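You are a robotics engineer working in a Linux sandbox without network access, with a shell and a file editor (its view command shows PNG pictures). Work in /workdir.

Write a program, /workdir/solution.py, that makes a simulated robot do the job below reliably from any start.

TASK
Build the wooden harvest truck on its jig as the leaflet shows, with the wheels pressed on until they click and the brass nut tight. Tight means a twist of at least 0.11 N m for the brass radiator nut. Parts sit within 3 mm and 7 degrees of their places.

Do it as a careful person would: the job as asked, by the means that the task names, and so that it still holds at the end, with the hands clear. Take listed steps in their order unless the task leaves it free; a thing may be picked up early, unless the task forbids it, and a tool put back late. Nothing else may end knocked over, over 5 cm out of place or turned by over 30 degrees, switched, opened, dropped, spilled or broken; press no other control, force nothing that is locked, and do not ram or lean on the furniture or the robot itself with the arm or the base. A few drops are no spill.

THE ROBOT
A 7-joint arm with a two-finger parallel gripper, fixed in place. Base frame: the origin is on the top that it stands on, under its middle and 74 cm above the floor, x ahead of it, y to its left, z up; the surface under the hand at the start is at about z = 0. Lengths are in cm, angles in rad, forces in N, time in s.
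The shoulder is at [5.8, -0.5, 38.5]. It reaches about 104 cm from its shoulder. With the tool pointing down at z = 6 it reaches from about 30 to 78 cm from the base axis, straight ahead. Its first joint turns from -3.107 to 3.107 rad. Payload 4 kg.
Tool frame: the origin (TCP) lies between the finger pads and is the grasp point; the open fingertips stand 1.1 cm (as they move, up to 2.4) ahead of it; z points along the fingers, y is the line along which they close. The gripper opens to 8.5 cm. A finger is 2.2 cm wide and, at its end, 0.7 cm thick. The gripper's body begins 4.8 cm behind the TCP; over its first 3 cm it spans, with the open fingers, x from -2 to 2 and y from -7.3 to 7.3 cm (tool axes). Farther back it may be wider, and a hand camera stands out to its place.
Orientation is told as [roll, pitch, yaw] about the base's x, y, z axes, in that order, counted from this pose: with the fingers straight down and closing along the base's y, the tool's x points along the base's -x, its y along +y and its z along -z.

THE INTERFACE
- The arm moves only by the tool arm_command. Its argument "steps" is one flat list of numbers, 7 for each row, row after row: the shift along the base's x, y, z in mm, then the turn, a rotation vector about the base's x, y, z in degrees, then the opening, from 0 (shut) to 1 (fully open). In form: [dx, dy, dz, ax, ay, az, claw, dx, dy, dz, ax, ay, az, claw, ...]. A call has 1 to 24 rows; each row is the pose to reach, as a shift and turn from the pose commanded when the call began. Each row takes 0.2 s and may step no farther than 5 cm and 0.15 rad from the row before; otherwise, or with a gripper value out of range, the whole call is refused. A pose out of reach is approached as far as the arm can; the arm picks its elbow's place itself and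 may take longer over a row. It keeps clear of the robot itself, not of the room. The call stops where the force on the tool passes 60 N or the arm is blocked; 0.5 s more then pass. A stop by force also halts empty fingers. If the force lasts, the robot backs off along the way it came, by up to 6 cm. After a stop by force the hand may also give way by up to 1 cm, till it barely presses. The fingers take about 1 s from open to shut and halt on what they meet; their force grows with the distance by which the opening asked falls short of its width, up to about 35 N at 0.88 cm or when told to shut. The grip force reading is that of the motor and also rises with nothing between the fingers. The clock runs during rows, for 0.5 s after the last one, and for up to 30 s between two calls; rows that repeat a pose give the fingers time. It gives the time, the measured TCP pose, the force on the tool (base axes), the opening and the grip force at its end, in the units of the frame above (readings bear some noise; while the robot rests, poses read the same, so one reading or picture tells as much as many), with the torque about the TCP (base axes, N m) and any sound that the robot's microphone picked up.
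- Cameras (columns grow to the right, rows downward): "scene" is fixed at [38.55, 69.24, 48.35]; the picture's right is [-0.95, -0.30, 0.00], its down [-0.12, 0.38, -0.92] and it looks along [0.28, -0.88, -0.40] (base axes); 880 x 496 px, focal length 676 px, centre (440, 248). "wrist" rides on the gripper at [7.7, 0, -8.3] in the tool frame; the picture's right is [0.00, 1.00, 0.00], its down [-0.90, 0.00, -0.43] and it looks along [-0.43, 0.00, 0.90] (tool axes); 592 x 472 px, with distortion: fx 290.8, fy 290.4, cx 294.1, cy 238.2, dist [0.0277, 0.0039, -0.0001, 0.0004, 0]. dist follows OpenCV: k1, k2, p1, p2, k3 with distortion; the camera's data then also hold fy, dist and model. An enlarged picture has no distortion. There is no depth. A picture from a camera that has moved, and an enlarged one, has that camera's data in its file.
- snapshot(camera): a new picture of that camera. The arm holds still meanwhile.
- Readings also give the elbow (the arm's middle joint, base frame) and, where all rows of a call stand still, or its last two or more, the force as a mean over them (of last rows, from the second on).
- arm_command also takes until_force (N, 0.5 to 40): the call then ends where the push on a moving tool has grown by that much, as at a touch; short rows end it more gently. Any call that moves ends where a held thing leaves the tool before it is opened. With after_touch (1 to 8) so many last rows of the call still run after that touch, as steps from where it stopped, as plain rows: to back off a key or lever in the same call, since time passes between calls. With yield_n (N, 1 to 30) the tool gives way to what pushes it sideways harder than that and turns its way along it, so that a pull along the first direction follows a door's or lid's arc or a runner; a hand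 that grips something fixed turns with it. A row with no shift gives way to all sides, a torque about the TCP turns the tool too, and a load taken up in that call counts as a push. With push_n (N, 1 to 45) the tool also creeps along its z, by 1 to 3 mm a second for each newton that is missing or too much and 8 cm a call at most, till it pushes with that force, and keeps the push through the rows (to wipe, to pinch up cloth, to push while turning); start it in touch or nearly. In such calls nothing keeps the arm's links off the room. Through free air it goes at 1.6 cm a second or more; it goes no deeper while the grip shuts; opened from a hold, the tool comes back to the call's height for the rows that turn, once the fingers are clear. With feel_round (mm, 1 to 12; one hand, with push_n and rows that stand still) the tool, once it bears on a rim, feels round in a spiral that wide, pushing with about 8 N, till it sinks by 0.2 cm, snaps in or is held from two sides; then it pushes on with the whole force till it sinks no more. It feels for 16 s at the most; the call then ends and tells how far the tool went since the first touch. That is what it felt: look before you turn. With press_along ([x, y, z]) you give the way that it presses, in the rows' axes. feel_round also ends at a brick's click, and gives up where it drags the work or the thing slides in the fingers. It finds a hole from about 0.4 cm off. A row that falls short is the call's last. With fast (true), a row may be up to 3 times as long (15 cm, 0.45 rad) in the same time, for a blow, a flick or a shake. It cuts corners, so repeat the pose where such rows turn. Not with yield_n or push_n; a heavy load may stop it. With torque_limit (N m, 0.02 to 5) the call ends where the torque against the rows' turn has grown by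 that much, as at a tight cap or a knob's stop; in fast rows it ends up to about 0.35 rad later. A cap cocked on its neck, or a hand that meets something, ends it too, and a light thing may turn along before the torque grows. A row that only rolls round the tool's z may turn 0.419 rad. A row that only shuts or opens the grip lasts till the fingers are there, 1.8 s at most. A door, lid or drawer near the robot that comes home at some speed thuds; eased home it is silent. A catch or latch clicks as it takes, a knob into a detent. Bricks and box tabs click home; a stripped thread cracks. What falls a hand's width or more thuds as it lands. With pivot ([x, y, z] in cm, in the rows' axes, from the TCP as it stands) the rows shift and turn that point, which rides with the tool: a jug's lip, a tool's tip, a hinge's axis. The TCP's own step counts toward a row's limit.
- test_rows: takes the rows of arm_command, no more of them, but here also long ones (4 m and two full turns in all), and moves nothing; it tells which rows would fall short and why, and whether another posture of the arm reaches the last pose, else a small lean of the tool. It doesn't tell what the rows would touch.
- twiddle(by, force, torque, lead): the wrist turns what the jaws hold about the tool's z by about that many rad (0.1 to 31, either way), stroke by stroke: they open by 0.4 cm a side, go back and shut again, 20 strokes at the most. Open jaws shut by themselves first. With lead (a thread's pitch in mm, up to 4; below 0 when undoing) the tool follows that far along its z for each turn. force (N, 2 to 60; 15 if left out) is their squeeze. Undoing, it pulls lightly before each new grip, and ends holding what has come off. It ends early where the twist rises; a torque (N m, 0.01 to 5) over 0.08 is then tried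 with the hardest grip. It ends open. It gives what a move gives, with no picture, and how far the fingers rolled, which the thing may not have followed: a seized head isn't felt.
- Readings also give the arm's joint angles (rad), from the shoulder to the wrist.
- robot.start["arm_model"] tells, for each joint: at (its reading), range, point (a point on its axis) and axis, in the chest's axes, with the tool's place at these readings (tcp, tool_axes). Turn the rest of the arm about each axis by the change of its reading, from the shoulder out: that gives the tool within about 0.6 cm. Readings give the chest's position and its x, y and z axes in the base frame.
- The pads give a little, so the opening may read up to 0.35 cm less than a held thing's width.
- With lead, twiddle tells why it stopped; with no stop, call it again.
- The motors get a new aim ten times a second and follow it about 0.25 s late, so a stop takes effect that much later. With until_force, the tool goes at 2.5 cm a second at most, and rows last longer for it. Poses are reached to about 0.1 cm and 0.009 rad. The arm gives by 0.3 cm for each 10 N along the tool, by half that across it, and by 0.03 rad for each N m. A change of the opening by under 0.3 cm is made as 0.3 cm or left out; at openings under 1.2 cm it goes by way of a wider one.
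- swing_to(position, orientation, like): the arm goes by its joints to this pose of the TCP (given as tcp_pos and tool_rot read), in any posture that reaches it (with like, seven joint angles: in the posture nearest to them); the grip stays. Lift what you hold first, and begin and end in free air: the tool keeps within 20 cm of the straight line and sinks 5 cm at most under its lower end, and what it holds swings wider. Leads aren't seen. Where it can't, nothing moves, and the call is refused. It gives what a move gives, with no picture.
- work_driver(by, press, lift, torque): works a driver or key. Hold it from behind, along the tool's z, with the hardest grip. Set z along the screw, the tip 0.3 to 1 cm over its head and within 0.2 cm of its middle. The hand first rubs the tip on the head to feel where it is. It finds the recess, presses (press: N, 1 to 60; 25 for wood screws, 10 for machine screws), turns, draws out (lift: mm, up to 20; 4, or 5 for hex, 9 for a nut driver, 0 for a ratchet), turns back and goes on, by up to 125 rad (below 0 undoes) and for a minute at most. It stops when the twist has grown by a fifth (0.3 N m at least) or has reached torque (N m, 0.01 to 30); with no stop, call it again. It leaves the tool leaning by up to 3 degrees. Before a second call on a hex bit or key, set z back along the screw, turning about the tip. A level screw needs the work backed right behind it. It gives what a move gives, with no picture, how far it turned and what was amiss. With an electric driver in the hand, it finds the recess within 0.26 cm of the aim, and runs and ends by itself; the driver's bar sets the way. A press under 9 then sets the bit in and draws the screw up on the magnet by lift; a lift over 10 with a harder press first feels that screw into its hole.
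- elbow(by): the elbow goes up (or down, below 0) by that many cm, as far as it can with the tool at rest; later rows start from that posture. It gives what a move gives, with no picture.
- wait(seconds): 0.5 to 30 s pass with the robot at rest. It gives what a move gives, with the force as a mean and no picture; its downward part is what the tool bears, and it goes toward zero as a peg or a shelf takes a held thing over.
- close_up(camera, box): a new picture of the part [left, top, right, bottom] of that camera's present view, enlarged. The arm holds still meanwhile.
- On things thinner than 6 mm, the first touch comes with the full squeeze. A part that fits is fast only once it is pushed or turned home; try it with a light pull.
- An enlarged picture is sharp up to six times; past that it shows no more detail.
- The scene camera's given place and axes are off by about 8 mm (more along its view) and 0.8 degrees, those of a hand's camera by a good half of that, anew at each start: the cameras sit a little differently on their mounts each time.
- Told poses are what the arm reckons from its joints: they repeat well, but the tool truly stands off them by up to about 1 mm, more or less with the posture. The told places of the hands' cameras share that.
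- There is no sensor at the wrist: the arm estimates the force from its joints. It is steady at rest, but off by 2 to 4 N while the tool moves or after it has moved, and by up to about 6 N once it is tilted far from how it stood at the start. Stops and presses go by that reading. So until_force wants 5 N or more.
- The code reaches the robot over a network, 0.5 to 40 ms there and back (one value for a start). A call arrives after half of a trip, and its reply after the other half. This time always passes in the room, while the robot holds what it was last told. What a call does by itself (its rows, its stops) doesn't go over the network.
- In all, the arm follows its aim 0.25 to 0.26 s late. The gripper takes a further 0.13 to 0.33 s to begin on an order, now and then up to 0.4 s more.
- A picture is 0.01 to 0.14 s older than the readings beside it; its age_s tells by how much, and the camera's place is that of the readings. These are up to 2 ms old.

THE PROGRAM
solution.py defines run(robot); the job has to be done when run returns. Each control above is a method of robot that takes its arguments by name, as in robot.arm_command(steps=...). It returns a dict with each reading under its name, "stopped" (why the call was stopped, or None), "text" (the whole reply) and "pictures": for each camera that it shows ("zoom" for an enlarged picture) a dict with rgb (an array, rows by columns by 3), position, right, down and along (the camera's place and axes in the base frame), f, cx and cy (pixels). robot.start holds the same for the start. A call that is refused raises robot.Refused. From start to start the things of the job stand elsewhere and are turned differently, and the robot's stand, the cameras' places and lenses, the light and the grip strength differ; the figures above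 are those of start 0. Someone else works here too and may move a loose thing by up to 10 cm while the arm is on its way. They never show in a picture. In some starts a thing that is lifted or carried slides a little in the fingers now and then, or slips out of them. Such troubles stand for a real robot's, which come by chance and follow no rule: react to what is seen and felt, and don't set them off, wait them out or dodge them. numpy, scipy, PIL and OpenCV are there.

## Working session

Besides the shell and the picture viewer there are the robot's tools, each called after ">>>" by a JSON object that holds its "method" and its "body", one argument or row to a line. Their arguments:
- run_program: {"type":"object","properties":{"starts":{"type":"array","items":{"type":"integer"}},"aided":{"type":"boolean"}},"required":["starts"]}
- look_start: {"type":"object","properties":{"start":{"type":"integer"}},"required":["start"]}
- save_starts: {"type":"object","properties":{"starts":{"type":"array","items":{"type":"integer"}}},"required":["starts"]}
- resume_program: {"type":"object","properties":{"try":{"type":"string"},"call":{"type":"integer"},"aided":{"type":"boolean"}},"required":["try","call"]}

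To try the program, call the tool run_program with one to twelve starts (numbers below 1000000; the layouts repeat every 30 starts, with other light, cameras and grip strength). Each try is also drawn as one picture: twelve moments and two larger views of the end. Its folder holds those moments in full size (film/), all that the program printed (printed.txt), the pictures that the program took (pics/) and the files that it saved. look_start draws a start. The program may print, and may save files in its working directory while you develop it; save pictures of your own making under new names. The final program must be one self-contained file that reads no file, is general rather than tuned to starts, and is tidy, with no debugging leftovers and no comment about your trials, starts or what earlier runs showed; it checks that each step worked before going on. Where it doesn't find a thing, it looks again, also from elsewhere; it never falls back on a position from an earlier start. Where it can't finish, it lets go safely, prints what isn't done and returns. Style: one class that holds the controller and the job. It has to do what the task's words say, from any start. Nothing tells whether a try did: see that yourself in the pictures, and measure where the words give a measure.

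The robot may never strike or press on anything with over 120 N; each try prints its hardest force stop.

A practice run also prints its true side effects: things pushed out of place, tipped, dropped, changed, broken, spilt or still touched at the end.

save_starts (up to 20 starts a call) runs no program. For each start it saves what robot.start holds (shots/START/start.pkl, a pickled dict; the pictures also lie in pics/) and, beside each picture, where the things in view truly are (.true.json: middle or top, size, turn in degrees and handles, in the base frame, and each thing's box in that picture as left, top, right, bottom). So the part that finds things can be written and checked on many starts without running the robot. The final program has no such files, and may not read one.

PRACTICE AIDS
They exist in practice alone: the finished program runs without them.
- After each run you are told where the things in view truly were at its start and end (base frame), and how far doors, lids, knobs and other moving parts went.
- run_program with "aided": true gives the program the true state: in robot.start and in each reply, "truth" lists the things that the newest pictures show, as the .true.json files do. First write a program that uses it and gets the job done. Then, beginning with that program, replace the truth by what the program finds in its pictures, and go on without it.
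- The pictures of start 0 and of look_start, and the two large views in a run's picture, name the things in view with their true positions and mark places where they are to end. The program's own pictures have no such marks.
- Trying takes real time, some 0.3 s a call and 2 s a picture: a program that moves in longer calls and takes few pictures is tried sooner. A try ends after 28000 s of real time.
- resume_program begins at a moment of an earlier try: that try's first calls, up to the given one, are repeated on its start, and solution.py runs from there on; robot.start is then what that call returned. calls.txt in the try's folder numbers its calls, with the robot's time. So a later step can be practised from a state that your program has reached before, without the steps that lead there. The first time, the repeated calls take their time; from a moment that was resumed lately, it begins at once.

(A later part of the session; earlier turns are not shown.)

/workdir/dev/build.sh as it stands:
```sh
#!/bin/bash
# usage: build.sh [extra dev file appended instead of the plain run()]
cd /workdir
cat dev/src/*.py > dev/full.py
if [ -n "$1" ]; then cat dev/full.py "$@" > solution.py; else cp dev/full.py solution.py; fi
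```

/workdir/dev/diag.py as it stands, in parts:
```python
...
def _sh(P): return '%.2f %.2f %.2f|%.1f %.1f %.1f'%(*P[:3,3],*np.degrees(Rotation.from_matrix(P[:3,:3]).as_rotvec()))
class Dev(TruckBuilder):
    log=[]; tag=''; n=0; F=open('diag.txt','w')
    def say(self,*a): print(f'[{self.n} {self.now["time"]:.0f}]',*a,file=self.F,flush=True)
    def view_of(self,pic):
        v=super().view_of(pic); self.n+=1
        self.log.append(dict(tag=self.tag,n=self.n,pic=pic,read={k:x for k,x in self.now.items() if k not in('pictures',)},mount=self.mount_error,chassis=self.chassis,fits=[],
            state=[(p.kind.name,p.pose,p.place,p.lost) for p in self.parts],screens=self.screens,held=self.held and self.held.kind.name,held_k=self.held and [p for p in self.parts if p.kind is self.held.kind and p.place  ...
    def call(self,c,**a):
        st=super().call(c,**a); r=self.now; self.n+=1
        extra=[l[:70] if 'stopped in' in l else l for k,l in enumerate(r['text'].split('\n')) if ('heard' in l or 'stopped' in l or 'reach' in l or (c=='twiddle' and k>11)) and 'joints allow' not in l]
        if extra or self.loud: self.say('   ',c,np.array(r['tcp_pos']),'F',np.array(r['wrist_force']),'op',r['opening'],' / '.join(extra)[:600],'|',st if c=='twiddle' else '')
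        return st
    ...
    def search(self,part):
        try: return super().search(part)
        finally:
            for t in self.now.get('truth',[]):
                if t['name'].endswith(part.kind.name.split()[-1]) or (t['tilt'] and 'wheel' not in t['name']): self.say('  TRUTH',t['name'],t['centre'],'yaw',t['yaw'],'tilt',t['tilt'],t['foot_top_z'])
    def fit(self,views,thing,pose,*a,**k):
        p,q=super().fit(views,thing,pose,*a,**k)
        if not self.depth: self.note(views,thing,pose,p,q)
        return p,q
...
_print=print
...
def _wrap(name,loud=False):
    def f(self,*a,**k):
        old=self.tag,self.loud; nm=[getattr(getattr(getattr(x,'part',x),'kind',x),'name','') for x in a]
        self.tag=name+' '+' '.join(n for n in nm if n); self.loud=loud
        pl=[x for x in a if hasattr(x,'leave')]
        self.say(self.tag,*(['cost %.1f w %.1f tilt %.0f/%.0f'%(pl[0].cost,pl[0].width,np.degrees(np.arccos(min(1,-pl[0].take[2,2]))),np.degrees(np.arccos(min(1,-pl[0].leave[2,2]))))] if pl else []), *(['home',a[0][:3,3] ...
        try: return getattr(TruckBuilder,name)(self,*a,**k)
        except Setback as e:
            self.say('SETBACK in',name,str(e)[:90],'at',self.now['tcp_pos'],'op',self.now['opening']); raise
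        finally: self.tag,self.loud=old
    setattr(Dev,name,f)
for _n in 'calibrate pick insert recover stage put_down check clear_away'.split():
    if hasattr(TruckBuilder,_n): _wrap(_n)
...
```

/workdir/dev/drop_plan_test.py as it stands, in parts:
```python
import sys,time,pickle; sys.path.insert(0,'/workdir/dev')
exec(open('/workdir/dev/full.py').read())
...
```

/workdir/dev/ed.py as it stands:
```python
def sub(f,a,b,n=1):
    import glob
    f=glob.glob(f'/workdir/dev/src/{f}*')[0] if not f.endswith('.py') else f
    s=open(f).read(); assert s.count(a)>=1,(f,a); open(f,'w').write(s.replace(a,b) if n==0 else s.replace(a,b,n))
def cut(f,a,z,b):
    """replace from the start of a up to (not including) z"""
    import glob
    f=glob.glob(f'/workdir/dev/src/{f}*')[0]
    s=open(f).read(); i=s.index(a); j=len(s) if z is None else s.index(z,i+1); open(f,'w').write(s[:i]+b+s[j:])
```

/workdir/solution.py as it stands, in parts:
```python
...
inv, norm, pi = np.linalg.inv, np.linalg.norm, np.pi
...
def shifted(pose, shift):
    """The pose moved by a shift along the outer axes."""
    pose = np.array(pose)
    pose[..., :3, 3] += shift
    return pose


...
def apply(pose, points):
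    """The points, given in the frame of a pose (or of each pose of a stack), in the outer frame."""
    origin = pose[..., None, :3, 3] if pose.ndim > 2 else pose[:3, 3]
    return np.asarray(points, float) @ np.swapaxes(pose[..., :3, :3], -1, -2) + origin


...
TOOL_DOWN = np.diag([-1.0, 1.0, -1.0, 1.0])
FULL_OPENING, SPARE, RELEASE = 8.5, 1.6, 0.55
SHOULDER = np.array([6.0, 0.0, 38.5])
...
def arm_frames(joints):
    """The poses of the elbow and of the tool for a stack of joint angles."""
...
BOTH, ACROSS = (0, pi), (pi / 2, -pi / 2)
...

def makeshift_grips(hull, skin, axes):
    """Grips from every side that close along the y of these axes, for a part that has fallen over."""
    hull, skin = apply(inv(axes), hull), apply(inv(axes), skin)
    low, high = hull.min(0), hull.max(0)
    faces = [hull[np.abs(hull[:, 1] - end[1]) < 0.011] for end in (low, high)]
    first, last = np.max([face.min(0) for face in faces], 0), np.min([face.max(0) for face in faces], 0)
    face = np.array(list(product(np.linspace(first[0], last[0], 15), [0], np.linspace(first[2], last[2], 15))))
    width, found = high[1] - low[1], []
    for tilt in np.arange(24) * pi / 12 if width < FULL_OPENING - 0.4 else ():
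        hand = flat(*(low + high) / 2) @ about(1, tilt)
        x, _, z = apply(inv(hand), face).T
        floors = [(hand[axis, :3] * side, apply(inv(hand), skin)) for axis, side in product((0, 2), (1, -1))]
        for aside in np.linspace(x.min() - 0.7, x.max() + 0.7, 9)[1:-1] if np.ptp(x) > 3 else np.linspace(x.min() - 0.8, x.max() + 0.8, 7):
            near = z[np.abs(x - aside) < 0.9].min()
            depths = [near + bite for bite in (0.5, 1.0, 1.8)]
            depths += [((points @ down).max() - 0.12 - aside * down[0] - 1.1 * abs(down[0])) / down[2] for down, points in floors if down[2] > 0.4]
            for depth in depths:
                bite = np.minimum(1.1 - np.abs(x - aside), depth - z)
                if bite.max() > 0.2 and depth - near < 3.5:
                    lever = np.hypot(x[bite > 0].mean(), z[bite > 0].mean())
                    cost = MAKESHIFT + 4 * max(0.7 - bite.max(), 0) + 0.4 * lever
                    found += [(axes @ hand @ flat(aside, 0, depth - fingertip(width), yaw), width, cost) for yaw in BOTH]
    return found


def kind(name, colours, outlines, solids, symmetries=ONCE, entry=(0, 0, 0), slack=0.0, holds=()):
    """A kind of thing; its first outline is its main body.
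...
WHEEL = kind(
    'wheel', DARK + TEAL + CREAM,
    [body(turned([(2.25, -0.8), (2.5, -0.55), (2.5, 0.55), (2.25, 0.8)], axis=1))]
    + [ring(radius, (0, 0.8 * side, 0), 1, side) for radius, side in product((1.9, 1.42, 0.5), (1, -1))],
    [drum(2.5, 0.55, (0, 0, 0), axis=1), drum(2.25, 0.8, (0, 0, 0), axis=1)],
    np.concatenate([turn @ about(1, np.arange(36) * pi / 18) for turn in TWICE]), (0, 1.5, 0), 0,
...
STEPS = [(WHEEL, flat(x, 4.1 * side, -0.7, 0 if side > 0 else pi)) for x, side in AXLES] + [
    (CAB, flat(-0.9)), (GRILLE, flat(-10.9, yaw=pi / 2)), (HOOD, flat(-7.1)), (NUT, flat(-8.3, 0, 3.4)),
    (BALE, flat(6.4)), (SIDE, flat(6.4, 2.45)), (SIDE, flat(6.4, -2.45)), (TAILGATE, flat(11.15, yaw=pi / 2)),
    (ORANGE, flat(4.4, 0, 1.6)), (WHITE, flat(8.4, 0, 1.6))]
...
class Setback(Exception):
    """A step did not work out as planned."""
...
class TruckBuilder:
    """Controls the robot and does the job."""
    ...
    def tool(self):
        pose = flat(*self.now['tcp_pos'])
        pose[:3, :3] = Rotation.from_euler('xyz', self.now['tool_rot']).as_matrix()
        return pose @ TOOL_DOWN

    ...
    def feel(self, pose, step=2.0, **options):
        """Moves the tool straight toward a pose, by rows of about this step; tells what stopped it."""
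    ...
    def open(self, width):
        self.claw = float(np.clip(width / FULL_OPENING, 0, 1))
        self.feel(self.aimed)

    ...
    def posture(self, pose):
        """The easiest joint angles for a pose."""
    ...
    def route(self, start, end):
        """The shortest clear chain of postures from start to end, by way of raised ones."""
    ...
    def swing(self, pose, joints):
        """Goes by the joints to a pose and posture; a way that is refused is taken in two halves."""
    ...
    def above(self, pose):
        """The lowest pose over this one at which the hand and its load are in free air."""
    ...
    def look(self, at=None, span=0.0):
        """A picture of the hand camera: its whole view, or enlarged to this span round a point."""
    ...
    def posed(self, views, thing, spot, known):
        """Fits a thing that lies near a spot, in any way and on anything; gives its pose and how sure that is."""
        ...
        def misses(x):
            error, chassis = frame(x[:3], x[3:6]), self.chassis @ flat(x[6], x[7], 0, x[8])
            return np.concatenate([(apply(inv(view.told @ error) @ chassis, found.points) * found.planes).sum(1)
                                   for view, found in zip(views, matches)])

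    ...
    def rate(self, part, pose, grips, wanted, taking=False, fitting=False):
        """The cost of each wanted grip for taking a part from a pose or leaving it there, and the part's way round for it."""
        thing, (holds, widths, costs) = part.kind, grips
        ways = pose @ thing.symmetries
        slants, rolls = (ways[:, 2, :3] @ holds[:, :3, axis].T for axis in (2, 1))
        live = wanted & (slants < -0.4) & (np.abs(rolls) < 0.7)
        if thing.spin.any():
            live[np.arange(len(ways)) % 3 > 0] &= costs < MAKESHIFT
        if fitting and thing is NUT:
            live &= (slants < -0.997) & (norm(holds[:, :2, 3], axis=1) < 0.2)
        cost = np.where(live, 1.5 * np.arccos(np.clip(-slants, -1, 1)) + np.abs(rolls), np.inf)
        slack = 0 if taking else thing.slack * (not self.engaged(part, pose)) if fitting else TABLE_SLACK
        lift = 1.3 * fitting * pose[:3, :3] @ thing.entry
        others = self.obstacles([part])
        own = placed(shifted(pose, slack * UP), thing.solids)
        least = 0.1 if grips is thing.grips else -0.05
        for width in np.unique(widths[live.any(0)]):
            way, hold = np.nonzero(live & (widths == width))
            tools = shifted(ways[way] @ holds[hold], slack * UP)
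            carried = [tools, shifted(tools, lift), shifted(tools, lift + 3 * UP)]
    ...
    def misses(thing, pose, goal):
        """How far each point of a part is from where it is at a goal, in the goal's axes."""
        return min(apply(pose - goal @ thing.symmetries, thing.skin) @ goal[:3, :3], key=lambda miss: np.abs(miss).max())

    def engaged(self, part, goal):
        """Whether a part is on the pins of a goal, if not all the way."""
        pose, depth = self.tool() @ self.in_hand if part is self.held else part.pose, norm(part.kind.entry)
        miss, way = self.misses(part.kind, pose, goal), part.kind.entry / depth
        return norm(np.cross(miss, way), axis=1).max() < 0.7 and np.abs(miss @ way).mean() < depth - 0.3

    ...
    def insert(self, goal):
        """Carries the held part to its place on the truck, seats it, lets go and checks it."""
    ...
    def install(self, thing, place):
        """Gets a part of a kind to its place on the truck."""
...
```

```bash
cd /workdir && cat > /tmp/e2.py <<'E'
import sys; sys.path.insert(0,'/workdir/dev')
from ed import *
sub('10',"8.5, 1.6, 0.55","8.5, 1.1, 0.55")
sub('50',"""        if thing.spin.any():
            live[""","""        if thing is WHEEL:
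            live[""")
sub('50',"""        cost = np.where(live, 1.5 * np.arccos(np.clip(-slants, -1, 1)) + np.abs(rolls), np.inf)
""","""        cost = np.where(live, 1.5 * np.arccos(np.clip(-slants, -1, 1)) + 5 * np.maximum(slants + 0.65, 0) + np.abs(rolls), np.inf)
""")
sub('20',"def makeshift_grips(hull, skin, axes):","def makeshift_grips(hull, skin, axes, yaws):")
sub('20',"width, cost) for yaw in BOTH]","width, cost) for yaw in yaws]")
sub('20',"makeshift_grips(hull, skin, axes)\n","makeshift_grips(hull, skin, axes, BOTH if len(symmetries) == 1 or axes[2, 1] > 0.5 else [0])\n")
D='/workdir/dev/diag.py'
sub(D,"""        pl=[x for x in a if hasattr(x,'leave')]
        self.say(self.tag,*(['cost %.1f w %.1f tilt %.0f/%.0f'%(pl[0].cost,pl[0].width,np.degrees(np.arccos(min(1,-pl[0].take[2,2]))),np.degrees(np.arccos(min(1,-pl[0].leave[2,2]))))] if pl else []),""","""        pl=[x for x in a if hasattr(x,'take')]
        if name in ('insert','put_down'): self.tag+=self.held.kind.name+' up '+_up(a[0])+' tilt %.0f'%np.degrees(np.arccos(min(1,-(a[0]@inv(self.in_hand))[2,2])))
        self.say(self.tag,*(['cost %.1f w %.1f tilt %.0f from %s to %s'%(pl[0].cost,pl[0].width,np.degrees(np.arccos(min(1,-pl[0].take[2,2]))),_up(pl[0].part.pose),'FIT' if pl[0].fitting else _up(pl[0].goal))] if pl else []),""")
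sub(D,"class Dev(","""def _up(P):
    v=P[2,:3]; k=np.abs(v).argmax(); return ('+' if v[k]>0 else '-')+'xyz'[k]+'%.0f'%np.degrees(np.arccos(min(1,abs(v[k]))))
class Dev(""")
sub(D,"'calibrate pick insert recover stage put_down check clear_away'","'calibrate grasp insert recover put_down study'")
sub(D,"""    def fit(self,views""","""    def posed(self,views,thing,spot,known):
        t=time.time(); self.depth+=1; p,q=super().posed(views,thing,spot,known); self.depth-=1
        self.say('  posed',len(self.log)-1,len(views),'views',thing.name,'spot',spot,p is not None and ('at',apply(p,thing.middle),'on truck',apply(inv(self.chassis)@p,thing.middle),_up(p)),'q %.2f'%q,'%.0fs'%(time.time()-t))
        for v in views if p is not None else (): v.entry['fits'].append((thing.name,p,p,q))
        return p,q
    def next_move(self,thing,goal):
        t=time.time(); plan=super().next_move(thing,goal)
        if time.time()-t>10 or not plan: self.say('  planned',thing.name,bool(plan),'%.0fs'%(time.time()-t))
        if not plan: self.look()
        return plan
    def is_home(self,part,pose,goal):
        m=np.abs(self.misses(part.kind,pose,goal)).max(0); r=super().is_home(part,pose,goal)
        if 1e-3<m.max()<1.5 and pose is not part.pose or (m.max()<1.5 and not r): self.say('  MISS',part.kind.name,m,r)
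        return r
    def fit(self,views""")
sub(D,"if t['name'].endswith(part.kind.name.split()[-1]) or (t['tilt'] and 'wheel' not in t['name']): ","if t['name'].endswith(part.kind.name.split()[-1]): ")
E
python /tmp/e2.py; cat > dev/inject.py <<'E'

# dev: lets parts fall on purpose, to practise the recovery.  dev/inject.txt = python expr of step indices
_insert=Dev.insert
def _dropping(d,goal):
    n=d.step
    if n in d.todo and not d.engaged(d.held,goal):
        d.todo.remove(n); rng=d.rng; thing=d.held.kind
        end=d.above(shifted(goal@inv(d.in_hand),goal[:3,:3]@thing.entry*(1+0.35/norm(thing.entry))))
        start=np.array(d.now['joint angles']); route=np.r_[[start],d.route(start,d.posture(end))]
        path=np.concatenate([np.linspace(a,b,40) for a,b in zip(route,route[1:])]); P=arm_frames(path)[1]; L=np.r_[0,np.cumsum(norm(np.diff(P[:,:3,3],axis=0),axis=1))]
        s=rng.choice([0,rng.uniform(0,L[-1]),rng.uniform(0,L[-1]),rng.uniform(0,L[-1]),max(L[-1]-6,0),L[-1]]); k=min(np.searchsorted(L,s),len(L)-1); k2=min(np.searchsorted(L,s+rng.uniform(2,6)),len(L)-1)
        if k>0:
            for j in list(range(39,k,40))+[k]: d.swing(P[j],path[j])
        d.claw=min(1,(d.width+2.5)/8.5); d.feel(P[k2],rng.uniform(1,2.5)); d.call('wait',seconds=0.5); d.open(0)
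        d.say('DROP',thing.name,'at',(d.tool()@d.in_hand)[:3,3],'s %.0f of %.0f'%(s,L[-1]))
        raise Setback('dropped on purpose')
    return _insert(d,goal)
Dev.insert=_dropping
def _install(d,thing,place):
    d.step=[k for k,(a,b) in enumerate(ALL_STEPS) if b is place][0]; d.say('=====',d.step,thing.name)
    try: TruckBuilder.install(d,thing,place)
    except Impasse as e:
        d.say('IMPASSE',e); _print('IMPASSE',e)
        if d.held: d.held.lost=True; d.open(8.5); d.held=None
    pickle.dump(d.log,open('log.pkl','wb'))
Dev.install=_install; ALL_STEPS=list(STEPS)
_init=Dev.__init__
def _init2(d,robot):
    _init(d,robot); d.rng=np.random.default_rng(int(abs(robot.start['tcp_pos'][0]*100))); d.todo=list(eval(open('/workdir/dev/inject.txt').read()))
Dev.__init__=_init2
E
echo "[3,4,5,6,7,8,9,11,12,13]" > dev/inject.txt; dev/build.sh dev/diag.py dev/inject.py; python -c "exec(open('/workdir/solution.py').read().replace(\"open('diag.txt','w')\",'None'))"
```

```text
(no output)
```

>>> {"method": "run_program", "body": {
  "starts": [7,17],
  "aided": true
}}

```text
start 7: the program crashed; ended at 94 s after 48 calls; force stops 0; side effects: ht wheel is still touched; picture: runs/020_start7/film.png
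truly, at the start (base frame, cm): teal truck hood middle [42.5, 34.6, 1.7], turned -121.0 degrees; teal truck cab middle [35.6, 21.1, 3.3], turned 123.0 degrees; slatted truck side middle [35.2, 77.4, 2.7], turned 94.0 degrees; slatted truck side middle [31.4, 77.1, 2.7], turned 94.0 degrees; cream truck tailgate middle [39.0, 77.7, 2.6], turned -176.0 degrees; silver truck grille middle [42.8, 77.9, 2.9], turned -176.0 degrees; little hay bale middle [46.1, 65.4, 0.8], turned -179.0 degrees; orange wooden pumpkin middle [49.8, 59.0, 2.0], turned 17.0 degrees; white wooden pumpkin middle [23.6, 58.6, 2.0], turned 27.0 degrees; wooden truck wheel middle [34.3, 31.8, 3.3], turned 82.0 degrees; wooden truck wheel middle [30.3, 32.3, 3.3], turned 82.0 degrees; wooden truck wheel middle [26.3, 32.9, 3.3], turned 82.0 degrees; wooden truck wheel middle [22.4, 33.4, 3.3], turned 82.0 degrees; brass radiator nut middle [42.1, 10.4, 0.9], turned -173.0 degrees; wooden truck chassis middle [33.0, 51.9, 5.6], turned 90.0 degrees; wheel holder middle [28.3, 32.5, 0.7], turned 82.0 degrees
truly, at the end (base frame, cm): teal truck hood middle [42.5, 34.6, 1.7], turned -121.0 degrees; teal truck cab middle [35.6, 21.1, 3.3], turned 123.0 degrees; slatted truck side middle [35.2, 77.4, 2.7], turned 94.0 degrees; slatted truck side middle [31.4, 77.1, 2.7], turned 94.0 degrees; cream truck tailgate middle [39.0, 77.7, 2.6], turned -176.0 degrees; silver truck grille middle [42.8, 77.9, 2.9], turned -176.0 degrees; little hay bale middle [46.1, 65.4, 0.8], turned -179.0 degrees; orange wooden pumpkin middle [49.8, 59.0, 2.0], turned 17.0 degrees; white wooden pumpkin middle [23.6, 58.6, 2.0], turned 27.0 degrees; wooden truck wheel middle [34.2, 31.7, 6.4], turned 82.0 degrees;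 wooden truck wheel middle [30.3, 32.3, 3.3], turned 82.0 degrees; wooden truck wheel middle [26.3, 32.9, 3.3], turned 82.0 degrees; wooden truck wheel middle [22.4, 33.4, 3.3], turned 82.0 degrees; brass radiator nut middle [42.1, 10.4, 0.9], turned -173.0 degrees; wheel holder middle [28.3, 32.5, 0.7], turned 82.0 degrees; wooden truck chassis middle [33.0, 51.9, 5.6], turned 90.0 degrees
Traceback (most recent call last):
  File "solution.py", line 1484, in run
    try: d.build()
         ~~~~~~~^^
  File "solution.py", line 1395, in build
    self.install(thing, place)
    ~~~~~~~~~~~~^^^^^^^^^^^^^^
  File "solution.py", line 1507, in _install
    try: TruckBuilder.install(d,thing,place)
         ~~~~~~~~~~~~~~~~~~~~^^^^^^^^^^^^^^^
  File "solution.py", line 1383, in install
    self.insert(plan.goal)
    ~~~~~~~~~~~^^^^^^^^^^^
  File "solution.py", line 1503, in _dropping
    return _insert(d,goal)
  File "solution.py", line 1473, in f
    self.say(self.tag,*(['cost %.1f w %.1f tilt %.0f from %s to %s'%(pl[0].cost,pl[0].width,np.degrees(np.arccos(min(1,-pl[0].take[2,2]))),_up(pl[0].part.pose),'FIT' if pl[0].fitting else _up(pl[0].goal))] if pl else []), *(['home',a[0][:3,3]] if loud and len(a) and np.shape(a[0])==(4,4) else []))
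                                                                     ^^^^^^^^^^
AttributeError: 'numpy.ndarray' object has no attribute 'cost'

start 17: the program crashed; ended at 113 s after 54 calls; force stops 0; side effects: ht wheel is still touched; picture: runs/020_start17/film.png
truly, at the start (base frame, cm): teal truck hood middle [57.4, 68.8, 1.7], turned 29.0 degrees; teal truck cab middle [43.5, 77.3, 3.3], turned -135.0 degrees; slatted truck side middle [2.5, 34.6, 2.7], turned -161.0 degrees; slatted truck side middle [3.7, 31.0, 2.7], turned -161.0 degrees; cream truck tailgate middle [1.2, 38.2, 2.6], turned -71.0 degrees; silver truck grille middle [0.0, 41.8, 2.9], turned -71.0 degrees; little hay bale middle [15.0, 57.3, 0.8], turned -117.0 degrees; orange wooden pumpkin middle [-12.1, 30.1, 2.0], turned -147.0 degrees; white wooden pumpkin middle [12.1, 25.6, 2.0], turned 103.0 degrees; wooden truck wheel middle [40.2, 57.9, 3.3], turned -107.0 degrees; wooden truck wheel middle [44.0, 56.7, 3.3], turned -107.0 degrees; wooden truck wheel middle [47.8, 55.5, 3.3], turned -107.0 degrees; wooden truck wheel middle [51.7, 54.4, 3.3], turned -107.0 degrees; brass radiator nut middle [36.8, 67.6, 0.9], turned 117.0 degrees; wooden truck chassis middle [24.8, 50.3, 5.6], turned -135.0 degrees; truck leaflet middle [44.7, 23.2, 13.3], turned -135.0 degrees
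truly, at the end (base frame, cm): teal truck hood middle [57.4, 68.8, 1.7], turned 29.0 degrees; teal truck cab middle [43.5, 77.3, 3.3], turned -135.0 degrees; slatted truck side middle [2.5, 34.6, 2.7], turned -161.0 degrees; slatted truck side middle [3.7, 31.0, 2.7], turned -161.0 degrees; cream truck tailgate middle [1.2, 38.2, 2.6], turned -71.0 degrees; silver truck grille middle [0.0, 41.8, 2.9], turned -71.0 degrees; little hay bale middle [15.0, 57.3, 0.8], turned -117.0 degrees; orange wooden pumpkin middle [-12.1, 30.1, 2.0], turned -147.0 degrees; white wooden pumpkin middle [12.1, 25.6, 2.0], turned 103.0 degrees; wooden truck wheel middle [40.2, 57.8, 6.2], turned -107.0 degrees; wooden truck wheel middle [44.0, 56.7, 3.3], turned -107.0 degrees; wooden truck wheel middle [47.8, 55.5, 3.3], turned -107.0 degrees; wooden truck wheel middle [51.7, 54.4, 3.3], turned -107.0 degrees; brass radiator nut middle [36.8, 67.6, 0.9], turned 117.0 degrees; wheel holder middle [46.0, 56.2, 0.7], turned -107.0 degrees; wooden truck chassis middle [24.8, 50.3, 5.6], turned -135.0 degrees
Traceback (most recent call last):
  File "solution.py", line 1484, in run
    try: d.build()
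         ~~~~~~~^^
  File "solution.py", line 1395, in build
    self.install(thing, place)
    ~~~~~~~~~~~~^^^^^^^^^^^^^^
  File "solution.py", line 1507, in _install
    try: TruckBuilder.install(d,thing,place)
         ~~~~~~~~~~~~~~~~~~~~^^^^^^^^^^^^^^^
  File "solution.py", line 1383, in install
    self.insert(plan.goal)
    ~~~~~~~~~~~^^^^^^^^^^^
  File "solution.py", line 1503, in _dropping
    return _insert(d,goal)
  File "solution.py", line 1473, in f
    self.say(self.tag,*(['cost %.1f w %.1f tilt %.0f from %s to %s'%(pl[0].cost,pl[0].width,np.degrees(np.arccos(min(1,-pl[0].take[2,2]))),_up(pl[0].part.pose),'FIT' if pl[0].fitting else _up(pl[0].goal))] if pl else []), *(['home',a[0][:3,3]] if loud and len(a) and np.shape(a[0])==(4,4) else []))
                                                                     ^^^^^^^^^^
AttributeError: 'numpy.ndarray' object has no attribute 'cost'
```

```bash
cd /workdir && sed -i "s/hasattr(x,'take')/hasattr(x,'fitting')/" dev/diag.py && dev/build.sh dev/diag.py dev/inject.py
```

```text
(no output)
```

>>> {"method": "run_program", "body": {
  "starts": [7,17],
  "aided": true
}}

```text
start 7: the program ran to its end; ended at 3743 s after 1922 calls; force stops 0; side effects: ht wheel on the floor; picture: runs/021_start7/film.png
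truly, at the start (base frame, cm): teal truck hood middle [42.5, 34.6, 1.7], turned -121.0 degrees; teal truck cab middle [35.6, 21.1, 3.3], turned 123.0 degrees; slatted truck side middle [35.2, 77.4, 2.7], turned 94.0 degrees; slatted truck side middle [31.4, 77.1, 2.7], turned 94.0 degrees; cream truck tailgate middle [39.0, 77.7, 2.6], turned -176.0 degrees; silver truck grille middle [42.8, 77.9, 2.9], turned -176.0 degrees; little hay bale middle [46.1, 65.4, 0.8], turned -179.0 degrees; orange wooden pumpkin middle [49.8, 59.0, 2.0], turned 17.0 degrees; white wooden pumpkin middle [23.6, 58.6, 2.0], turned 27.0 degrees; wooden truck wheel middle [34.3, 31.8, 3.3], turned 82.0 degrees; wooden truck wheel middle [30.3, 32.3, 3.3], turned 82.0 degrees; wooden truck wheel middle [26.3, 32.9, 3.3], turned 82.0 degrees; wooden truck wheel middle [22.4, 33.4, 3.3], turned 82.0 degrees; brass radiator nut middle [42.1, 10.4, 0.9], turned -173.0 degrees; wooden truck chassis middle [33.0, 51.9, 5.6], turned 90.0 degrees; wheel holder middle [28.3, 32.5, 0.7], turned 82.0 degrees
truly, at the end (base frame, cm): 
s on the row's line, as far along as the tool got
stopped in row 7: the force on the tool changed by as much as was asked; the commanded pose now lies on the row's line, as far along as the tool got
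stopped in row 7: the force on the tool changed by as much as was asked; the commanded pose now lies on the row's line, as far along as the tool got
stopped in row 7: the force on the tool changed by as much as was asked; the commanded pose now lies on the row's line, as far along as the tool got
stopped in row 7: the force on the tool changed by as much as was asked; the commanded pose now lies on the row's line, as far along as the tool got
stopped in row 7: the force on the tool changed by as much as was asked; the commanded pose now lies on the row's line, as far along as the tool got
stopped in row 7: the force on the tool changed by as much as was asked; the commanded pose now lies on the row's line, as far along as the tool got
stopped in row 7: the force on the tool changed by as much as was asked; the commanded pose now lies on the row's line, as far along as the tool got
stopped in row 7: the force on the tool changed by as much as was asked; the commanded pose now lies on the row's line, as far along as the tool got
stopped in row 7: the force on the tool changed by as much as was asked; the commanded pose now lies on the row's line, as far along as the tool got
stopped in row 7: the force on the tool changed by as much as was asked; the commanded pose now lies on the row's line, as far along as the tool got
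stopped in row 7: the force on the tool changed by as much as was asked; the commanded pose now lies on the row's line, as far along as the tool got
stopped in row 7: the force on the tool changed by as much as was asked; the commanded pose now lies on the row's line, as far along as the tool got
stopped in row 7: the force on the tool changed by as much as was asked; the commanded pose now lies on the row's line, as far along as the tool got
stopped in row 7: the force on the tool changed by as much as was asked; the commanded pose now lies on the row's line, as far along as the tool got
stopped in row 7: the force on the tool changed by as much as was asked; the commanded pose now lies on the row's line, as far along as the tool got
stopped in row 7: the force on the tool changed by as much as was asked; the commanded pose now lies on the row's line, as far along as the tool got
IMPASSE the orange pumpkin could not be fitted
dropped on purpose

start 17: the program crashed; ended at 2713 s after 1172 calls; force stops 0; side effects: ht cab on the floor; picture: runs/021_start17/film.png
truly, at the start (base frame, cm): teal truck hood middle [57.4, 68.8, 1.7], turned 29.0 degrees; teal truck cab middle [43.5, 77.3, 3.3], turned -135.0 degrees; slatted truck side middle [2.5, 34.6, 2.7], turned -161.0 degrees; slatted truck side middle [3.7, 31.0, 2.7], turned -161.0 degrees; cream truck tailgate middle [1.2, 38.2, 2.6], turned -71.0 degrees; silver truck grille middle [0.0, 41.8, 2.9], turned -71.0 degrees; little hay bale middle [15.0, 57.3, 0.8], turned -117.0 degrees; orange wooden pumpkin middle [-12.1, 30.1, 2.0], turned -147.0 degrees; white wooden pumpkin middle [12.1, 25.6, 2.0], turned 103.0 degrees; wooden truck wheel middle [40.2, 57.9, 3.3], turned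 -107.0 degrees; wooden truck wheel middle [44.0, 56.7, 3.3], turned -107.0 degrees; wooden truck wheel middle [47.8, 55.5, 3.3], turned -107.0 degrees; wooden truck wheel middle [51.7, 54.4, 3.3], turned -107.0 degrees; brass radiator nut middle [36.8, 67.6, 0.9], turned 117.0 degrees; wooden truck chassis middle [24.8, 50.3, 5.6], turned -135.0 degrees; truck leaflet middle [44.7, 23.2, 13.3], turned -135.0 degrees
truly, at the end (base frame, cm): teal truck hood middle [2.9, 57.1, 1.7], turned -13.0 degrees; slatted truck side middle [18.6, 47.5, 5.1], turned 45.0 degrees; slatted truck side middle [3.7, 31.0, 2.7], turned -160.0 degrees; cream truck tailgate middle [7.5, 41.3, 1.6], turned 20.0 degrees; silver truck grille middle [32.5, 58.0, 5.3], turned -135.0 degrees; little hay bale middle [20.3, 45.7, 5.0], turned 45.0 degrees; orange wooden pumpkin middle [-12.1, 30.1, 2.0], turned -147.0 degrees; white wooden pumpkin middle [12.1, 25.6, 2.0], turned 103.0 degrees; wooden truck wheel middle [32.9, 52.5, 3.5], turned -135.0 degrees; wooden truck wheel middle [22.9, 42.5, 3.5], turned -135.0 degrees; wooden truck wheel middle [27.1, 58.4, 3.5], turned 45.0 degrees; wooden truck wheel middle [8.3, 45.9, 2.5], turned 26.0 degrees; rail holder middle [1.8, 36.4, 0.9], turned -160.0 degrees; wooden truck chassis middle [24.8, 50.3, 5.6], turned -135.0 degrees
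    ~~~~~~~~~~^^^^^^
  File "solution.py", line 1474, in f
    try: return getattr(TruckBuilder,name)(self,*a,**k)
                ~~~~~~~~~~~~~~~~~~~~~~~~~~^^^^^^^^^^^^^
  File "solution.py", line 1187, in grasp
    self.travel(plan.take @ flat(z=-7))
    ~~~~~~~~~~~^^^^^^^^^^^^^^^^^^^^^^^^
  File "solution.py", line 594, in travel
    self.swing(stop, joints)
    ~~~~~~~~~~^^^^^^^^^^^^^^
  File "solution.py", line 606, in swing
    self.swing(arm_frames((start + joints) / 2)[1], (start + joints) / 2)
    ~~~~~~~~~~^^^^^^^^^^^^^^^^^^^^^^^^^^^^^^^^^^^^^^^^^^^^^^^^^^^^^^^^^^^
  File "solution.py", line 606, in swing
    self.swing(arm_frames((start + joints) / 2)[1], (start + joints) / 2)
    ~~~~~~~~~~^^^^^^^^^^^^^^^^^^^^^^^^^^^^^^^^^^^^^^^^^^^^^^^^^^^^^^^^^^^
  File "solution.py", line 606, in swing
    self.swing(arm_frames((start + joints) / 2)[1], (start + joints) / 2)
    ~~~~~~~~~~^^^^^^^^^^^^^^^^^^^^^^^^^^^^^^^^^^^^^^^^^^^^^^^^^^^^^^^^^^^
  File "solution.py", line 602, in swing
    stopped = self.call('swing_to', position=pose[:3, 3].tolist(), orientation=angles.tolist(), like=joints.tolist())
  File "solution.py", line 1419, in call
    st=super().call(c,**a); r=self.now; self.n+=1
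  File "solution.py", line 482, in call
    raise Setback(str(refusal))
<run_path>.Setback: it found no way there; nothing moved

During handling of the above exception, another exception occurred:

Traceback (most recent call last):
  File "solution.py", line 1484, in run
    try: d.build()
         ~~~~~~~^^
  File "solution.py", line 1395, in build
    self.install(thing, place)
    ~~~~~~~~~~~~^^^^^^^^^^^^^^
  File "solution.py", line 1507, in _install
    try: TruckBuilder.install(d,thing,place)
         ~~~~~~~~~~~~~~~~~~~~^^^^^^^^^^^^^^^
  File "solution.py", line 1388, in install
    self.recover(thing, goal)
    ~~~~~~~~~~~~^^^^^^^^^^^^^
  File "solution.py", line 1474, in f
    try: return getattr(TruckBuilder,name)(self,*a,**k)
                ~~~~~~~~~~~~~~~~~~~~~~~~~~^^^^^^^^^^^^^
  File "solution.py", line 1357, in recover
    self.feel(self.above(self.aimed), 1.0, until_force=10)
              ~~~~~~~~~~^^^^^^^^^^^^
  File "solution.py", line 617, in above
    raise Setback('a pose is out of reach')
<run_path>.Setback: a pose is out of reach
```

```bash
cd /workdir; grep -v "  fit \|  inspect\|  find\|    arm_command\|    wait\|MISS.*True" runs/021_start7/diag.txt | cut -c1-210 | awk '{k=$0; sub(/^\[[0-9 ]*\]/,"",k); if (seen[substr(k,1,40)]++<3) print}' | head -150
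```

```text
[5 3] calibrate 
[37 56] ===== 0 wheel
[37 56] grasp wheel cost 1.0 w 5.0 tilt 0 from +z0 to FIT
[48 97] insert wheel up +z0 tilt 0
[54 112] SETBACK in insert stopped in row 8: the force on the tool changed by as much as was asked; the commanded pos at [30.34, 44.59, 7.08] op 4.96
[54 112] recover wheel
[56 117] insert wheel up +z0 tilt 0
[61 122] SETBACK in insert stopped in row 8: the force on the tool changed by as much as was asked; the commanded pos at [30.35, 44.58, 7.06] op 4.96
[61 122] recover wheel
[63 126] insert wheel up +z0 tilt 0
[68 132] SETBACK in insert stopped in row 8: the force on the tool changed by as much as was asked; the commanded pos at [30.37, 44.6, 7.06] op 4.96
[68 132] recover wheel
[84 156] insert wheel up +z0 tilt 1
[91 166] insert wheel up +z0 tilt 1
[98 176] insert wheel up +z0 tilt 1
[133 226] insert wheel up +z0 tilt 2
[140 236] insert wheel up +z0 tilt 2
[147 247] insert wheel up +z0 tilt 2
[210 338] IMPASSE the wheel could not be fitted
[211 340] ===== 1 wheel
[211 340] grasp wheel cost 1.0 w 5.0 tilt 0 from +z0 to FIT
[228 378] SETBACK in insert stopped in row 7: the force on the tool changed by as much as was asked; the commanded pos at [30.43, 58.79, 6.9] op 4.88
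[235 387] SETBACK in insert stopped in row 7: the force on the tool changed by as much as was asked; the commanded pos at [30.47, 58.81, 6.83] op 4.88
[242 396] SETBACK in insert stopped in row 7: the force on the tool changed by as much as was asked; the commanded pos at [30.37, 58.8, 6.82] op 4.88
[384 583] IMPASSE the wheel could not be fitted
[385 585] ===== 2 wheel
[385 585] grasp wheel cost 1.1 w 5.0 tilt 0 from +z0 to FIT
[475 721] insert wheel up +z0 tilt 3
[482 731] insert wheel up +z0 tilt 3
[489 741] insert wheel up +z0 tilt 3
[559 841] IMPASSE the wheel could not be fitted
[560 842] ===== 3 wheel
[560 842] grasp wheel cost 1.2 w 5.0 tilt 0 from +z0 to FIT
[577 866] DROP wheel at [34.61 57.34 13.08] s 27 of 34
[583 873] study wheel
[595 899]   posed 172 4 views wheel spot [32.56 60.46  5.5 ] ('at', array([31.86, 59.09,  6.44]), 'on truck', array([7.14, 1.2 , 2.24]), '+z42') q 0.98 14s
[595 899]   TRUTH wooden truck wheel [22.2, 47.7, 0.8] yaw -124.0 tilt 0 [0.0, 1.6]
[595 899]   TRUTH wooden truck wheel [31.9, 59.1, 6.5] yaw -67.0 tilt 50 [3.3, 9.6]
[595 899]   TRUTH wooden truck wheel [35.0, 45.9, 6.7] yaw 101.0 tilt 90 [3.2, 10.2]
[595 899]   TRUTH wooden truck wheel [121.4, -247.6, -71.5] yaw -91.0 tilt 90 [-74.9, -68.1]
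[595 899] grasp wheel cost 5.9 w 5.0 tilt 15 from -z40 to FIT
[606 937] insert wheel up -z10 tilt 48
[608 944]     swing_to [31.9  56.3  15.69] F [-0.6 -1.1  0. ] op 2.69 stopped: the held thing left the tool; the commanded pose is now the measured one | 
[608 944] SETBACK in insert the held thing left the tool; the commanded pose is now the measured one at [31.9, 56.3, 15.69] op 2.69
[614 953] study wheel
[626 977]   posed 180 4 views wheel spot [22.55 47.97  1.  ] ('at', array([22.2 , 47.56,  0.8 ]), 'on truck', array([-4.41, 10.85, -3.4 ]), '+y0') q 1.00 14s
[626 977]   TRUTH wooden truck wheel [22.2, 47.5, 0.8] yaw -121.0 tilt 0 [0.0, 1.6]
[626 977]   TRUTH wooden truck wheel [1.4, 15.5, 2.5] yaw 55.0 tilt 90 [-0.8, 5.9]
[626 977]   TRUTH wooden truck wheel [35.0, 45.9, 6.7] yaw 101.0 tilt 90 [3.2, 10.2]
[626 977]   TRUTH wooden truck wheel [121.4, -247.6, -71.5] yaw -91.0 tilt 90 [-74.9, -68.1]
[626 977]   planned wheel True 23s
[626 977] grasp wheel cost 6.8 w 5.0 tilt 45 from +y0 to +z0
[637 1024] put_down wheel up +x30 tilt 45
[646 1047] grasp wheel cost 0.9 w 5.0 tilt 0 from +x30 to FIT
[658 1066] insert wheel up +x30 tilt 0
[664 1083] SETBACK in insert stopped in row 6: the force on the tool changed by as much as was asked; the commanded pos at [35.73, 58.78, 7.79] op 4.88
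[666 1087] insert wheel up +x30 tilt 0
[671 1092] SETBACK in insert stopped in row 6: the force on the tool changed by as much as was asked; the commanded pos at [35.67, 58.85, 7.74] op 4.88
[673 1096] insert wheel up +x30 tilt 1
[680 1105] insert wheel up +x30 tilt 1
[687 1114] insert wheel up +x30 tilt 1
[779 1232] ===== 4 cab
[779 1232] grasp cab cost 0.2 w 5.8 tilt 0 from +z0 to FIT
[795 1263] DROP cab at [34.19 47.96  9.81] s 26 of 34
[795 1263] recover cab
[801 1271] study cab
[813 1302]   posed 229 4 views cab spot [41.5  35.43  5.5 ] False q 0.00 16s
[813 1302]   posed 229 4 views wheel spot [41.5  35.43  5.5 ] ('at', array([40.72, 43.95,  1.03]), 'on truck', array([-7.99, -7.7 , -3.17]), '+z39') q 0.41 13s
[813 1302]   posed 229 4 views wheel spot [41.5  35.43  5.5 ] ('at', array([40.72, 43.95,  1.03]), 'on truck', array([-7.99, -7.7 , -3.17]), '+z39') q 0.41 12s
[813 1302] study cab
[825 1362]   posed 233 4 views cab spot [49.53 48.92  1.  ] ('at', array([47.7 , 49.74,  2.93]), 'on truck', array([ -2.18, -14.66,  -1.27]), '+y0') q 0.95 28s
[825 1362]   TRUTH teal truck cab [47.7, 49.7, 2.9] yaw -139.0 tilt 90 [0.0, 5.8]
[825 1362] grasp cab cost 5.3 w 5.6 tilt 34 from +y0 to +z0
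[837 1413] put_down cab up +z0 tilt 56
[845 1434] grasp cab cost 0.0 w 5.8 tilt 0 from +z0 to FIT
[857 1453] insert cab up +z0 tilt 1
[866 1465] set_on_pins  home [33.04 50.95  4.19]
[871 1474] ===== 5 grille
[871 1474] grasp grille cost 2.5 w 0.8 tilt 32 from +z0 to FIT
[889 1504] DROP grille at [35.98 46.4  14.33] s 30 of 44
[889 1504] recover grille
[895 1512] study grille
[908 1540]   posed 254 4 views grille spot [42.04 49.37  1.  ] ('at', array([42.32, 49.53,  0.41]), 'on truck', array([-2.34, -9.28, -3.79]), '+y0') q 0.87 16s
[908 1540] grasp grille cost 9.0 w 5.6 tilt 30 from +y0 to FIT
[915 1574] SETBACK in grasp stopped in row 6: the force on the tool changed by as much as was asked; the commanded pos at [43.23, 49.4, 3.46] op 6.72
[915 1574] recover grille
[918 1579] grasp grille cost 9.0 w 5.6 tilt 30 from +y0 to FIT
[925 1588] SETBACK in grasp stopped in row 7: the force on the tool changed by as much as was asked; the commanded pos at [43.2, 49.43, 3.35] op 6.72
[925 1588] recover grille
[928 1592] grasp grille cost 8.3 w 3.2 tilt 45 from +y0 to -x0
[940 1620] put_down grille up -x0 tilt 45
[948 1643] grasp grille cost 3.2 w 0.8 tilt 50 from -x0 to FIT
[960 1657] insert grille up +z0 tilt 40
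[968 1672] set_on_pins  home [33.03 40.97  4.17]
[973 1680] ===== 6 hood
[973 1680] grasp hood cost 0.4 w 4.8 tilt 0 from +z0 to FIT
[989 1712] DROP hood at [32.95 44.82 12.48] s 21 of 22
[989 1712] recover hood
[995 1720] study hood
[1007 1752]   posed 279 4 views hood spot [39.46 35.36  1.  ] ('at', array([38.98, 36.23,  3.22]), 'on truck', array([-15.64,  -6.01,  -0.98]), '+x0') q 0.99 14s
[1007 1752]   posed 279 4 views wheel spot [39.46 35.36  1.  ] ('at', array([40.43, 43.99,  0.92]), 'on truck', array([-7.87, -7.43, -3.28]), '+y37') q 0.42 14s
[1007 1752]   posed 279 4 views wheel spot [39.46 35.36  1.  ] ('at', array([40.43, 43.99,  0.92]), 'on truck', array([-7.87, -7.43, -3.28]), '+y37') q 0.42 14s
[1007 1752]   TRUTH teal truck hood [39.0, 36.2, 3.2] yaw -26.0 tilt 90 [0.0, 6.4]
[1007 1752] grasp hood cost 3.8 w 4.8 tilt 34 from +x0 to +z0
[1018 1797] put_down hood up +z0 tilt 56
[1025 1819] grasp hood cost 0.4 w 4.8 tilt 0 from +z0 to FIT
[1037 1835] insert hood up +z0 tilt 0
[1049 1855] set_on_pins  home [32.99 44.81  4.27]
[1055 1869] ===== 7 nut
[1055 1869] grasp nut cost 0.6 w 2.1 tilt 0 from +z0 to FIT
[1067 1892]     swing_to [39.87 32.72 10.08] F [ 0.6 -1.9 -0.3] op 0.0 stopped: the held thing left the tool; the commanded pose is now the measured one | 
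[1067 1892] recover nut
[1073 1900] study nut
[1085 1926]   posed 302 4 views nut spot [39.46 32.89  1.  ] ('at', array([39.62, 32.65,  0.84]), 'on truck', array([-19.24,  -6.67,  -3.36]), '-z3') q 0.88 11s
[1085 1926]   posed 302 4 views wheel spot [39.46 32.89  1.  ] False q 0.00 7s
[1085 1926]   posed 302 4 views wheel spot [39.46 32.89  1.  ] False q 0.00 7s
[1085 1926]   planned nut True 25s
[1085 1926] grasp nut cost 7.0 w 2.1 tilt 42 from -z3 to +y0
[1096 1969]   planned nut True 13s
[1096 1969] put_down nut up -x30 tilt 44
[1103 2003] grasp nut cost 4.0 w 2.1 tilt 34 from -x30 to +z0
[1115 2021] put_down nut up +z0 tilt 56
[1124 2042] grasp nut cost 0.3 w 2.1 tilt 0 from +z0 to FIT
[1136 2066] insert nut up +z0 tilt 0
[1145 2073] screw_nut  home [32.97 43.65  7.64]
[1147 2142]     twiddle [32.92 43.6  10.55] F [ 0.1 -0.4 -1. ] op 3.16 fingers rolled: 17.802 / strokes: 6 | None
[1149 2214]     twiddle [32.91 43.61 10.5 ] F [ 2.2 -1.4  0.8] op 3.16 fingers rolled: 15.533 / strokes: 6 | None
[1151 2253]     twiddle [32.85 43.54 10.61] F [ 0.1 -1.4  0.2] op 3.16 fingers rolled: 4.276 / strokes: 4 / stopped: the twist at the wrist rose to the torque asked for | the twist at the wrist rose to the torq
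[1154 2257] ===== 8 bale
[1154 2257] grasp bale cost 1.6 w 3.8 tilt 16 from +z0 to FIT
[1169 2279] DROP bale at [40.07 64.26  7.45] s 5 of 19
[1169 2279] recover bale
[1175 2286] study bale
[1187 2323]   posed 326 4 views bale spot [41.52 64.91  1.  ] ('at', array([41.33, 64.72,  0.83]), 'on truck', array([12.81, -8.31, -3.37]), '+z0') q 1.00 15s
[1187 2323]   TRUTH little hay bale [41.3, 64.7, 0.8] yaw -142.0 tilt 0 [0.0, 1.6]
[1187 2323] grasp bale cost 0.7 w 3.8 tilt 8 from +z0 to FIT
[1198 2352] insert bale up +z0 tilt 8
[1204 2364] recover bale
[1206 2368] insert bale up +z0 tilt 8
[1211 2373] recover bale
[1213 2377] insert bale up +z0 tilt 8
[1225 2390] SETBACK in insert stopped in row 6: the force on the tool changed by as much as was asked; the commanded pos at [32.91, 58.5, 11.7] op 3.81
[1325 2512] insert bale up +z0 tilt 9
[1346 2537] IMPASSE the bale could not be fitted
[1347 2539] ===== 9 side
[1347 2539] grasp side cost 1.7 w 0.7 tilt 24 from +z0 to FIT
[1362 2569] DROP side at [30.69 60.16 13.4 ] s 15 of 21
[1362 2569] recover side
[1368 2576] study side
[1374 2594]   posed 377 2 views side spot [35.36 77.36  5.5 ] ('at', array([35.94, 76.17,  4.93]), 'on truck', array([24.31, -3.07,  0.73]), '+z3') q 0.35 6s
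```

```bash
cd /workdir && sed -n '/===== 0 wheel/,/^\[70 /p' runs/021_start7/diag.txt | cut -c1-170 | head -40; grep -c "force on the tool changed" runs/021_start*/diag.txt runs/014*/diag.txt; grep "force on the tool changed" runs/021_start7/diag.txt | grep arm_command | cut -c1-100 | awk 'NR%6==0' | head -40; sed -n 25,40p runs/021_start7/calls.txt | cut -c1-260
```

```text
[37 56] ===== 0 wheel
[37 56] grasp wheel cost 1.0 w 5.0 tilt 0 from +z0 to FIT
[41 88]   fit 18 wheel [-0.4   0.55  0.  ] [-0.  0. -0.] q 1.00
[43 90]   fit 19 wheel [ 0.01 -0.04 -0.03] [0.  0.1 0. ] q 0.99
[48 97]   inspect 20 wheel [ 0.07  0.   -0.  ] [0.  0.1 0. ] 
[48 97] insert wheel up +z0 tilt 0
[52 108]   inspect 21 wheel [ 0. -0. -0.] [ 0.  -0.1 -0. ] 
[53 108]   fit 22 chassis [-0.01 -0.05 -0.  ] [-0. -0. -0.] q 0.93
[54 112]     arm_command [30.34 44.59  7.08] F [ 0.6 -2.9  3.5] op 4.96 stopped in row 8: the force on the tool changed by as much as was aske | 
[54 112] SETBACK in insert stopped in row 8: the force on the tool changed by as much as was asked; the commanded pos at [30.34, 44.59, 7.08] op 4.96
[54 112] recover wheel
[56 117] insert wheel up +z0 tilt 0
[59 118]   inspect 23 wheel [-0.   -0.   -0.01] [-0.   0.2  0. ] 
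[60 118]   fit 24 chassis [-0.02  0.01 -0.01] [-0.  0.  0.] q 0.94
[61 122]     arm_command [30.35 44.58  7.06] F [-0.5 -1.6  1.8] op 4.96 stopped in row 8: the force on the tool changed by as much as was aske | 
[61 122] SETBACK in insert stopped in row 8: the force on the tool changed by as much as was asked; the commanded pos at [30.35, 44.58, 7.06] op 4.96
[61 122] recover wheel
[63 126] insert wheel up +z0 tilt 0
[66 128]   inspect 25 wheel [-0.   -0.   -0.02] [-0.   0.2  0. ] 
[67 128]   fit 26 chassis [0.   0.   0.02] [-0. -0. -0.] q 0.94
[68 132]     arm_command [30.37 44.6   7.06] F [-0.6 -0.9  2.1] op 4.96 stopped in row 8: the force on the tool changed by as much as was aske | 
[68 132] SETBACK in insert stopped in row 8: the force on the tool changed by as much as was asked; the commanded pos at [30.37, 44.6, 7.06] op 4.96
[68 132] recover wheel
[70 136] insert wheel up +z0 tilt 0
runs/021_start17/diag.txt:42
runs/021_start7/diag.txt:265
runs/014_start1/diag.txt:10
runs/014_start11/diag.txt:0
runs/014_start12/diag.txt:2
runs/014_start13/diag.txt:6
runs/014_start14/diag.txt:4
runs/014_start15/diag.txt:0
runs/014_start16/diag.txt:0
runs/014_start2/diag.txt:0
runs/014_start4/diag.txt:15
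runs/014_start5/diag.txt:2
runs/014_start7/diag.txt:0
runs/014_start9/diag.txt:3
[89 162]     arm_command [30.35 44.59  7.03] F [ 0.7 -3.4  2.3] op 4.96 stopped in row 8: the force 
[131 222]     arm_command [30.36 44.61  6.85] F [-0.7 -3.3  0.7] op 4.88 stopped in row 8: the force
[173 283]     arm_command [30.42 44.59  6.79] F [-0.1 -2.8  1.1] op 4.88 stopped in row 8: the force
[228 378]     arm_command [30.43 58.79  6.9 ] F [ 1.3 -1.6  0.3] op 4.88 stopped in row 7: the force
[270 433]     arm_command [30.53 58.84  6.78] F [ 0.2 -1.7 -0.2] op 4.88 stopped in row 7: the force
[312 488]     arm_command [30.55 58.88  6.73] F [ 0.7 -1.4  0.5] op 4.88 stopped in row 7: the force
[354 543]     arm_command [30.47 58.81  6.68] F [ 0.6 -0.3 -0.1] op 4.88 stopped in row 7: the force
[410 626]     arm_command [35.72 44.63  6.94] F [ 0.  -4.9  0.7] op 4.91 stopped in row 8: the force
[452 686]     arm_command [35.68 44.67  6.82] F [ 1.4 -2.2  0.9] op 4.88 stopped in row 8: the force
[494 747]     arm_command [35.71 44.65  6.75] F [ 0.3 -0.2 -0.7] op 4.88 stopped in row 8: the force
[536 807]     arm_command [35.7  44.65  6.7 ] F [ 1.6 -3.   0. ] op 4.88 stopped in row 8: the force
[678 1101]     arm_command [35.7  58.87  7.73] F [ 0.7 -2.3  0.7] op 4.88 stopped in row 7: the forc
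[720 1154]     arm_command [35.63 58.83  7.68] F [ 1.  -5.9 -1.2] op 4.88 stopped in row 7: the forc
[762 1209]     arm_command [35.64 58.86  7.86] F [-0.1 -2.7  1.6] op 4.88 stopped in row 7: the forc
[1146 2078]     arm_command [32.96 43.62 10.81] F [ 1.7 -1.4 -0.2] op 2.07 stopped in row 20: the fo
[1239 2407]     arm_command [32.92 58.56 11.7 ] F [-1.  -1.8 -0.2] op 3.81 stopped in row 7: the for
[1281 2457]     arm_command [32.95 58.53 11.7 ] F [ 0.9 -0.1  0.2] op 3.81 stopped in row 7: the for
[1323 2508]     arm_command [32.96 58.53 11.66] F [ 1.4 -2.3  2. ] op 3.81 stopped in row 7: the for
[1638 3278]     arm_command [39.83 48.81  3.76] F [ 0.4 -2.2  2.4] op 4.64 stopped in row 7: the for
[1698 3366]     arm_command [39.81 48.78  3.75] F [ 0.4 -2.1  1.6] op 4.64 stopped in row 7: the for
[1758 3458]     arm_command [39.74 48.79  3.78] F [ 1.6 -1.6  1.8] op 4.64 stopped in row 7: the for
[1818 3548]     arm_command [39.81 48.92  3.78] F [-0.9 -0.8  2.1] op 4.64 stopped in row 7: the for
25 52.2 s wait
26 52.2 s close_up
27 54.5 s swing_to
28 55.5 s wait
29 55.6 s close_up
30 56.6 s close_up
31 59.4 s close_up
32 62.5 s close_up
33 64.6 s close_up
34 65.9 s close_up
35 67.0 s close_up
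36 68.2 s close_up
37 68.9 s close_up
38 74.1 s arm_command
39 86.5 s swing_to
40 87.5 s wait
```

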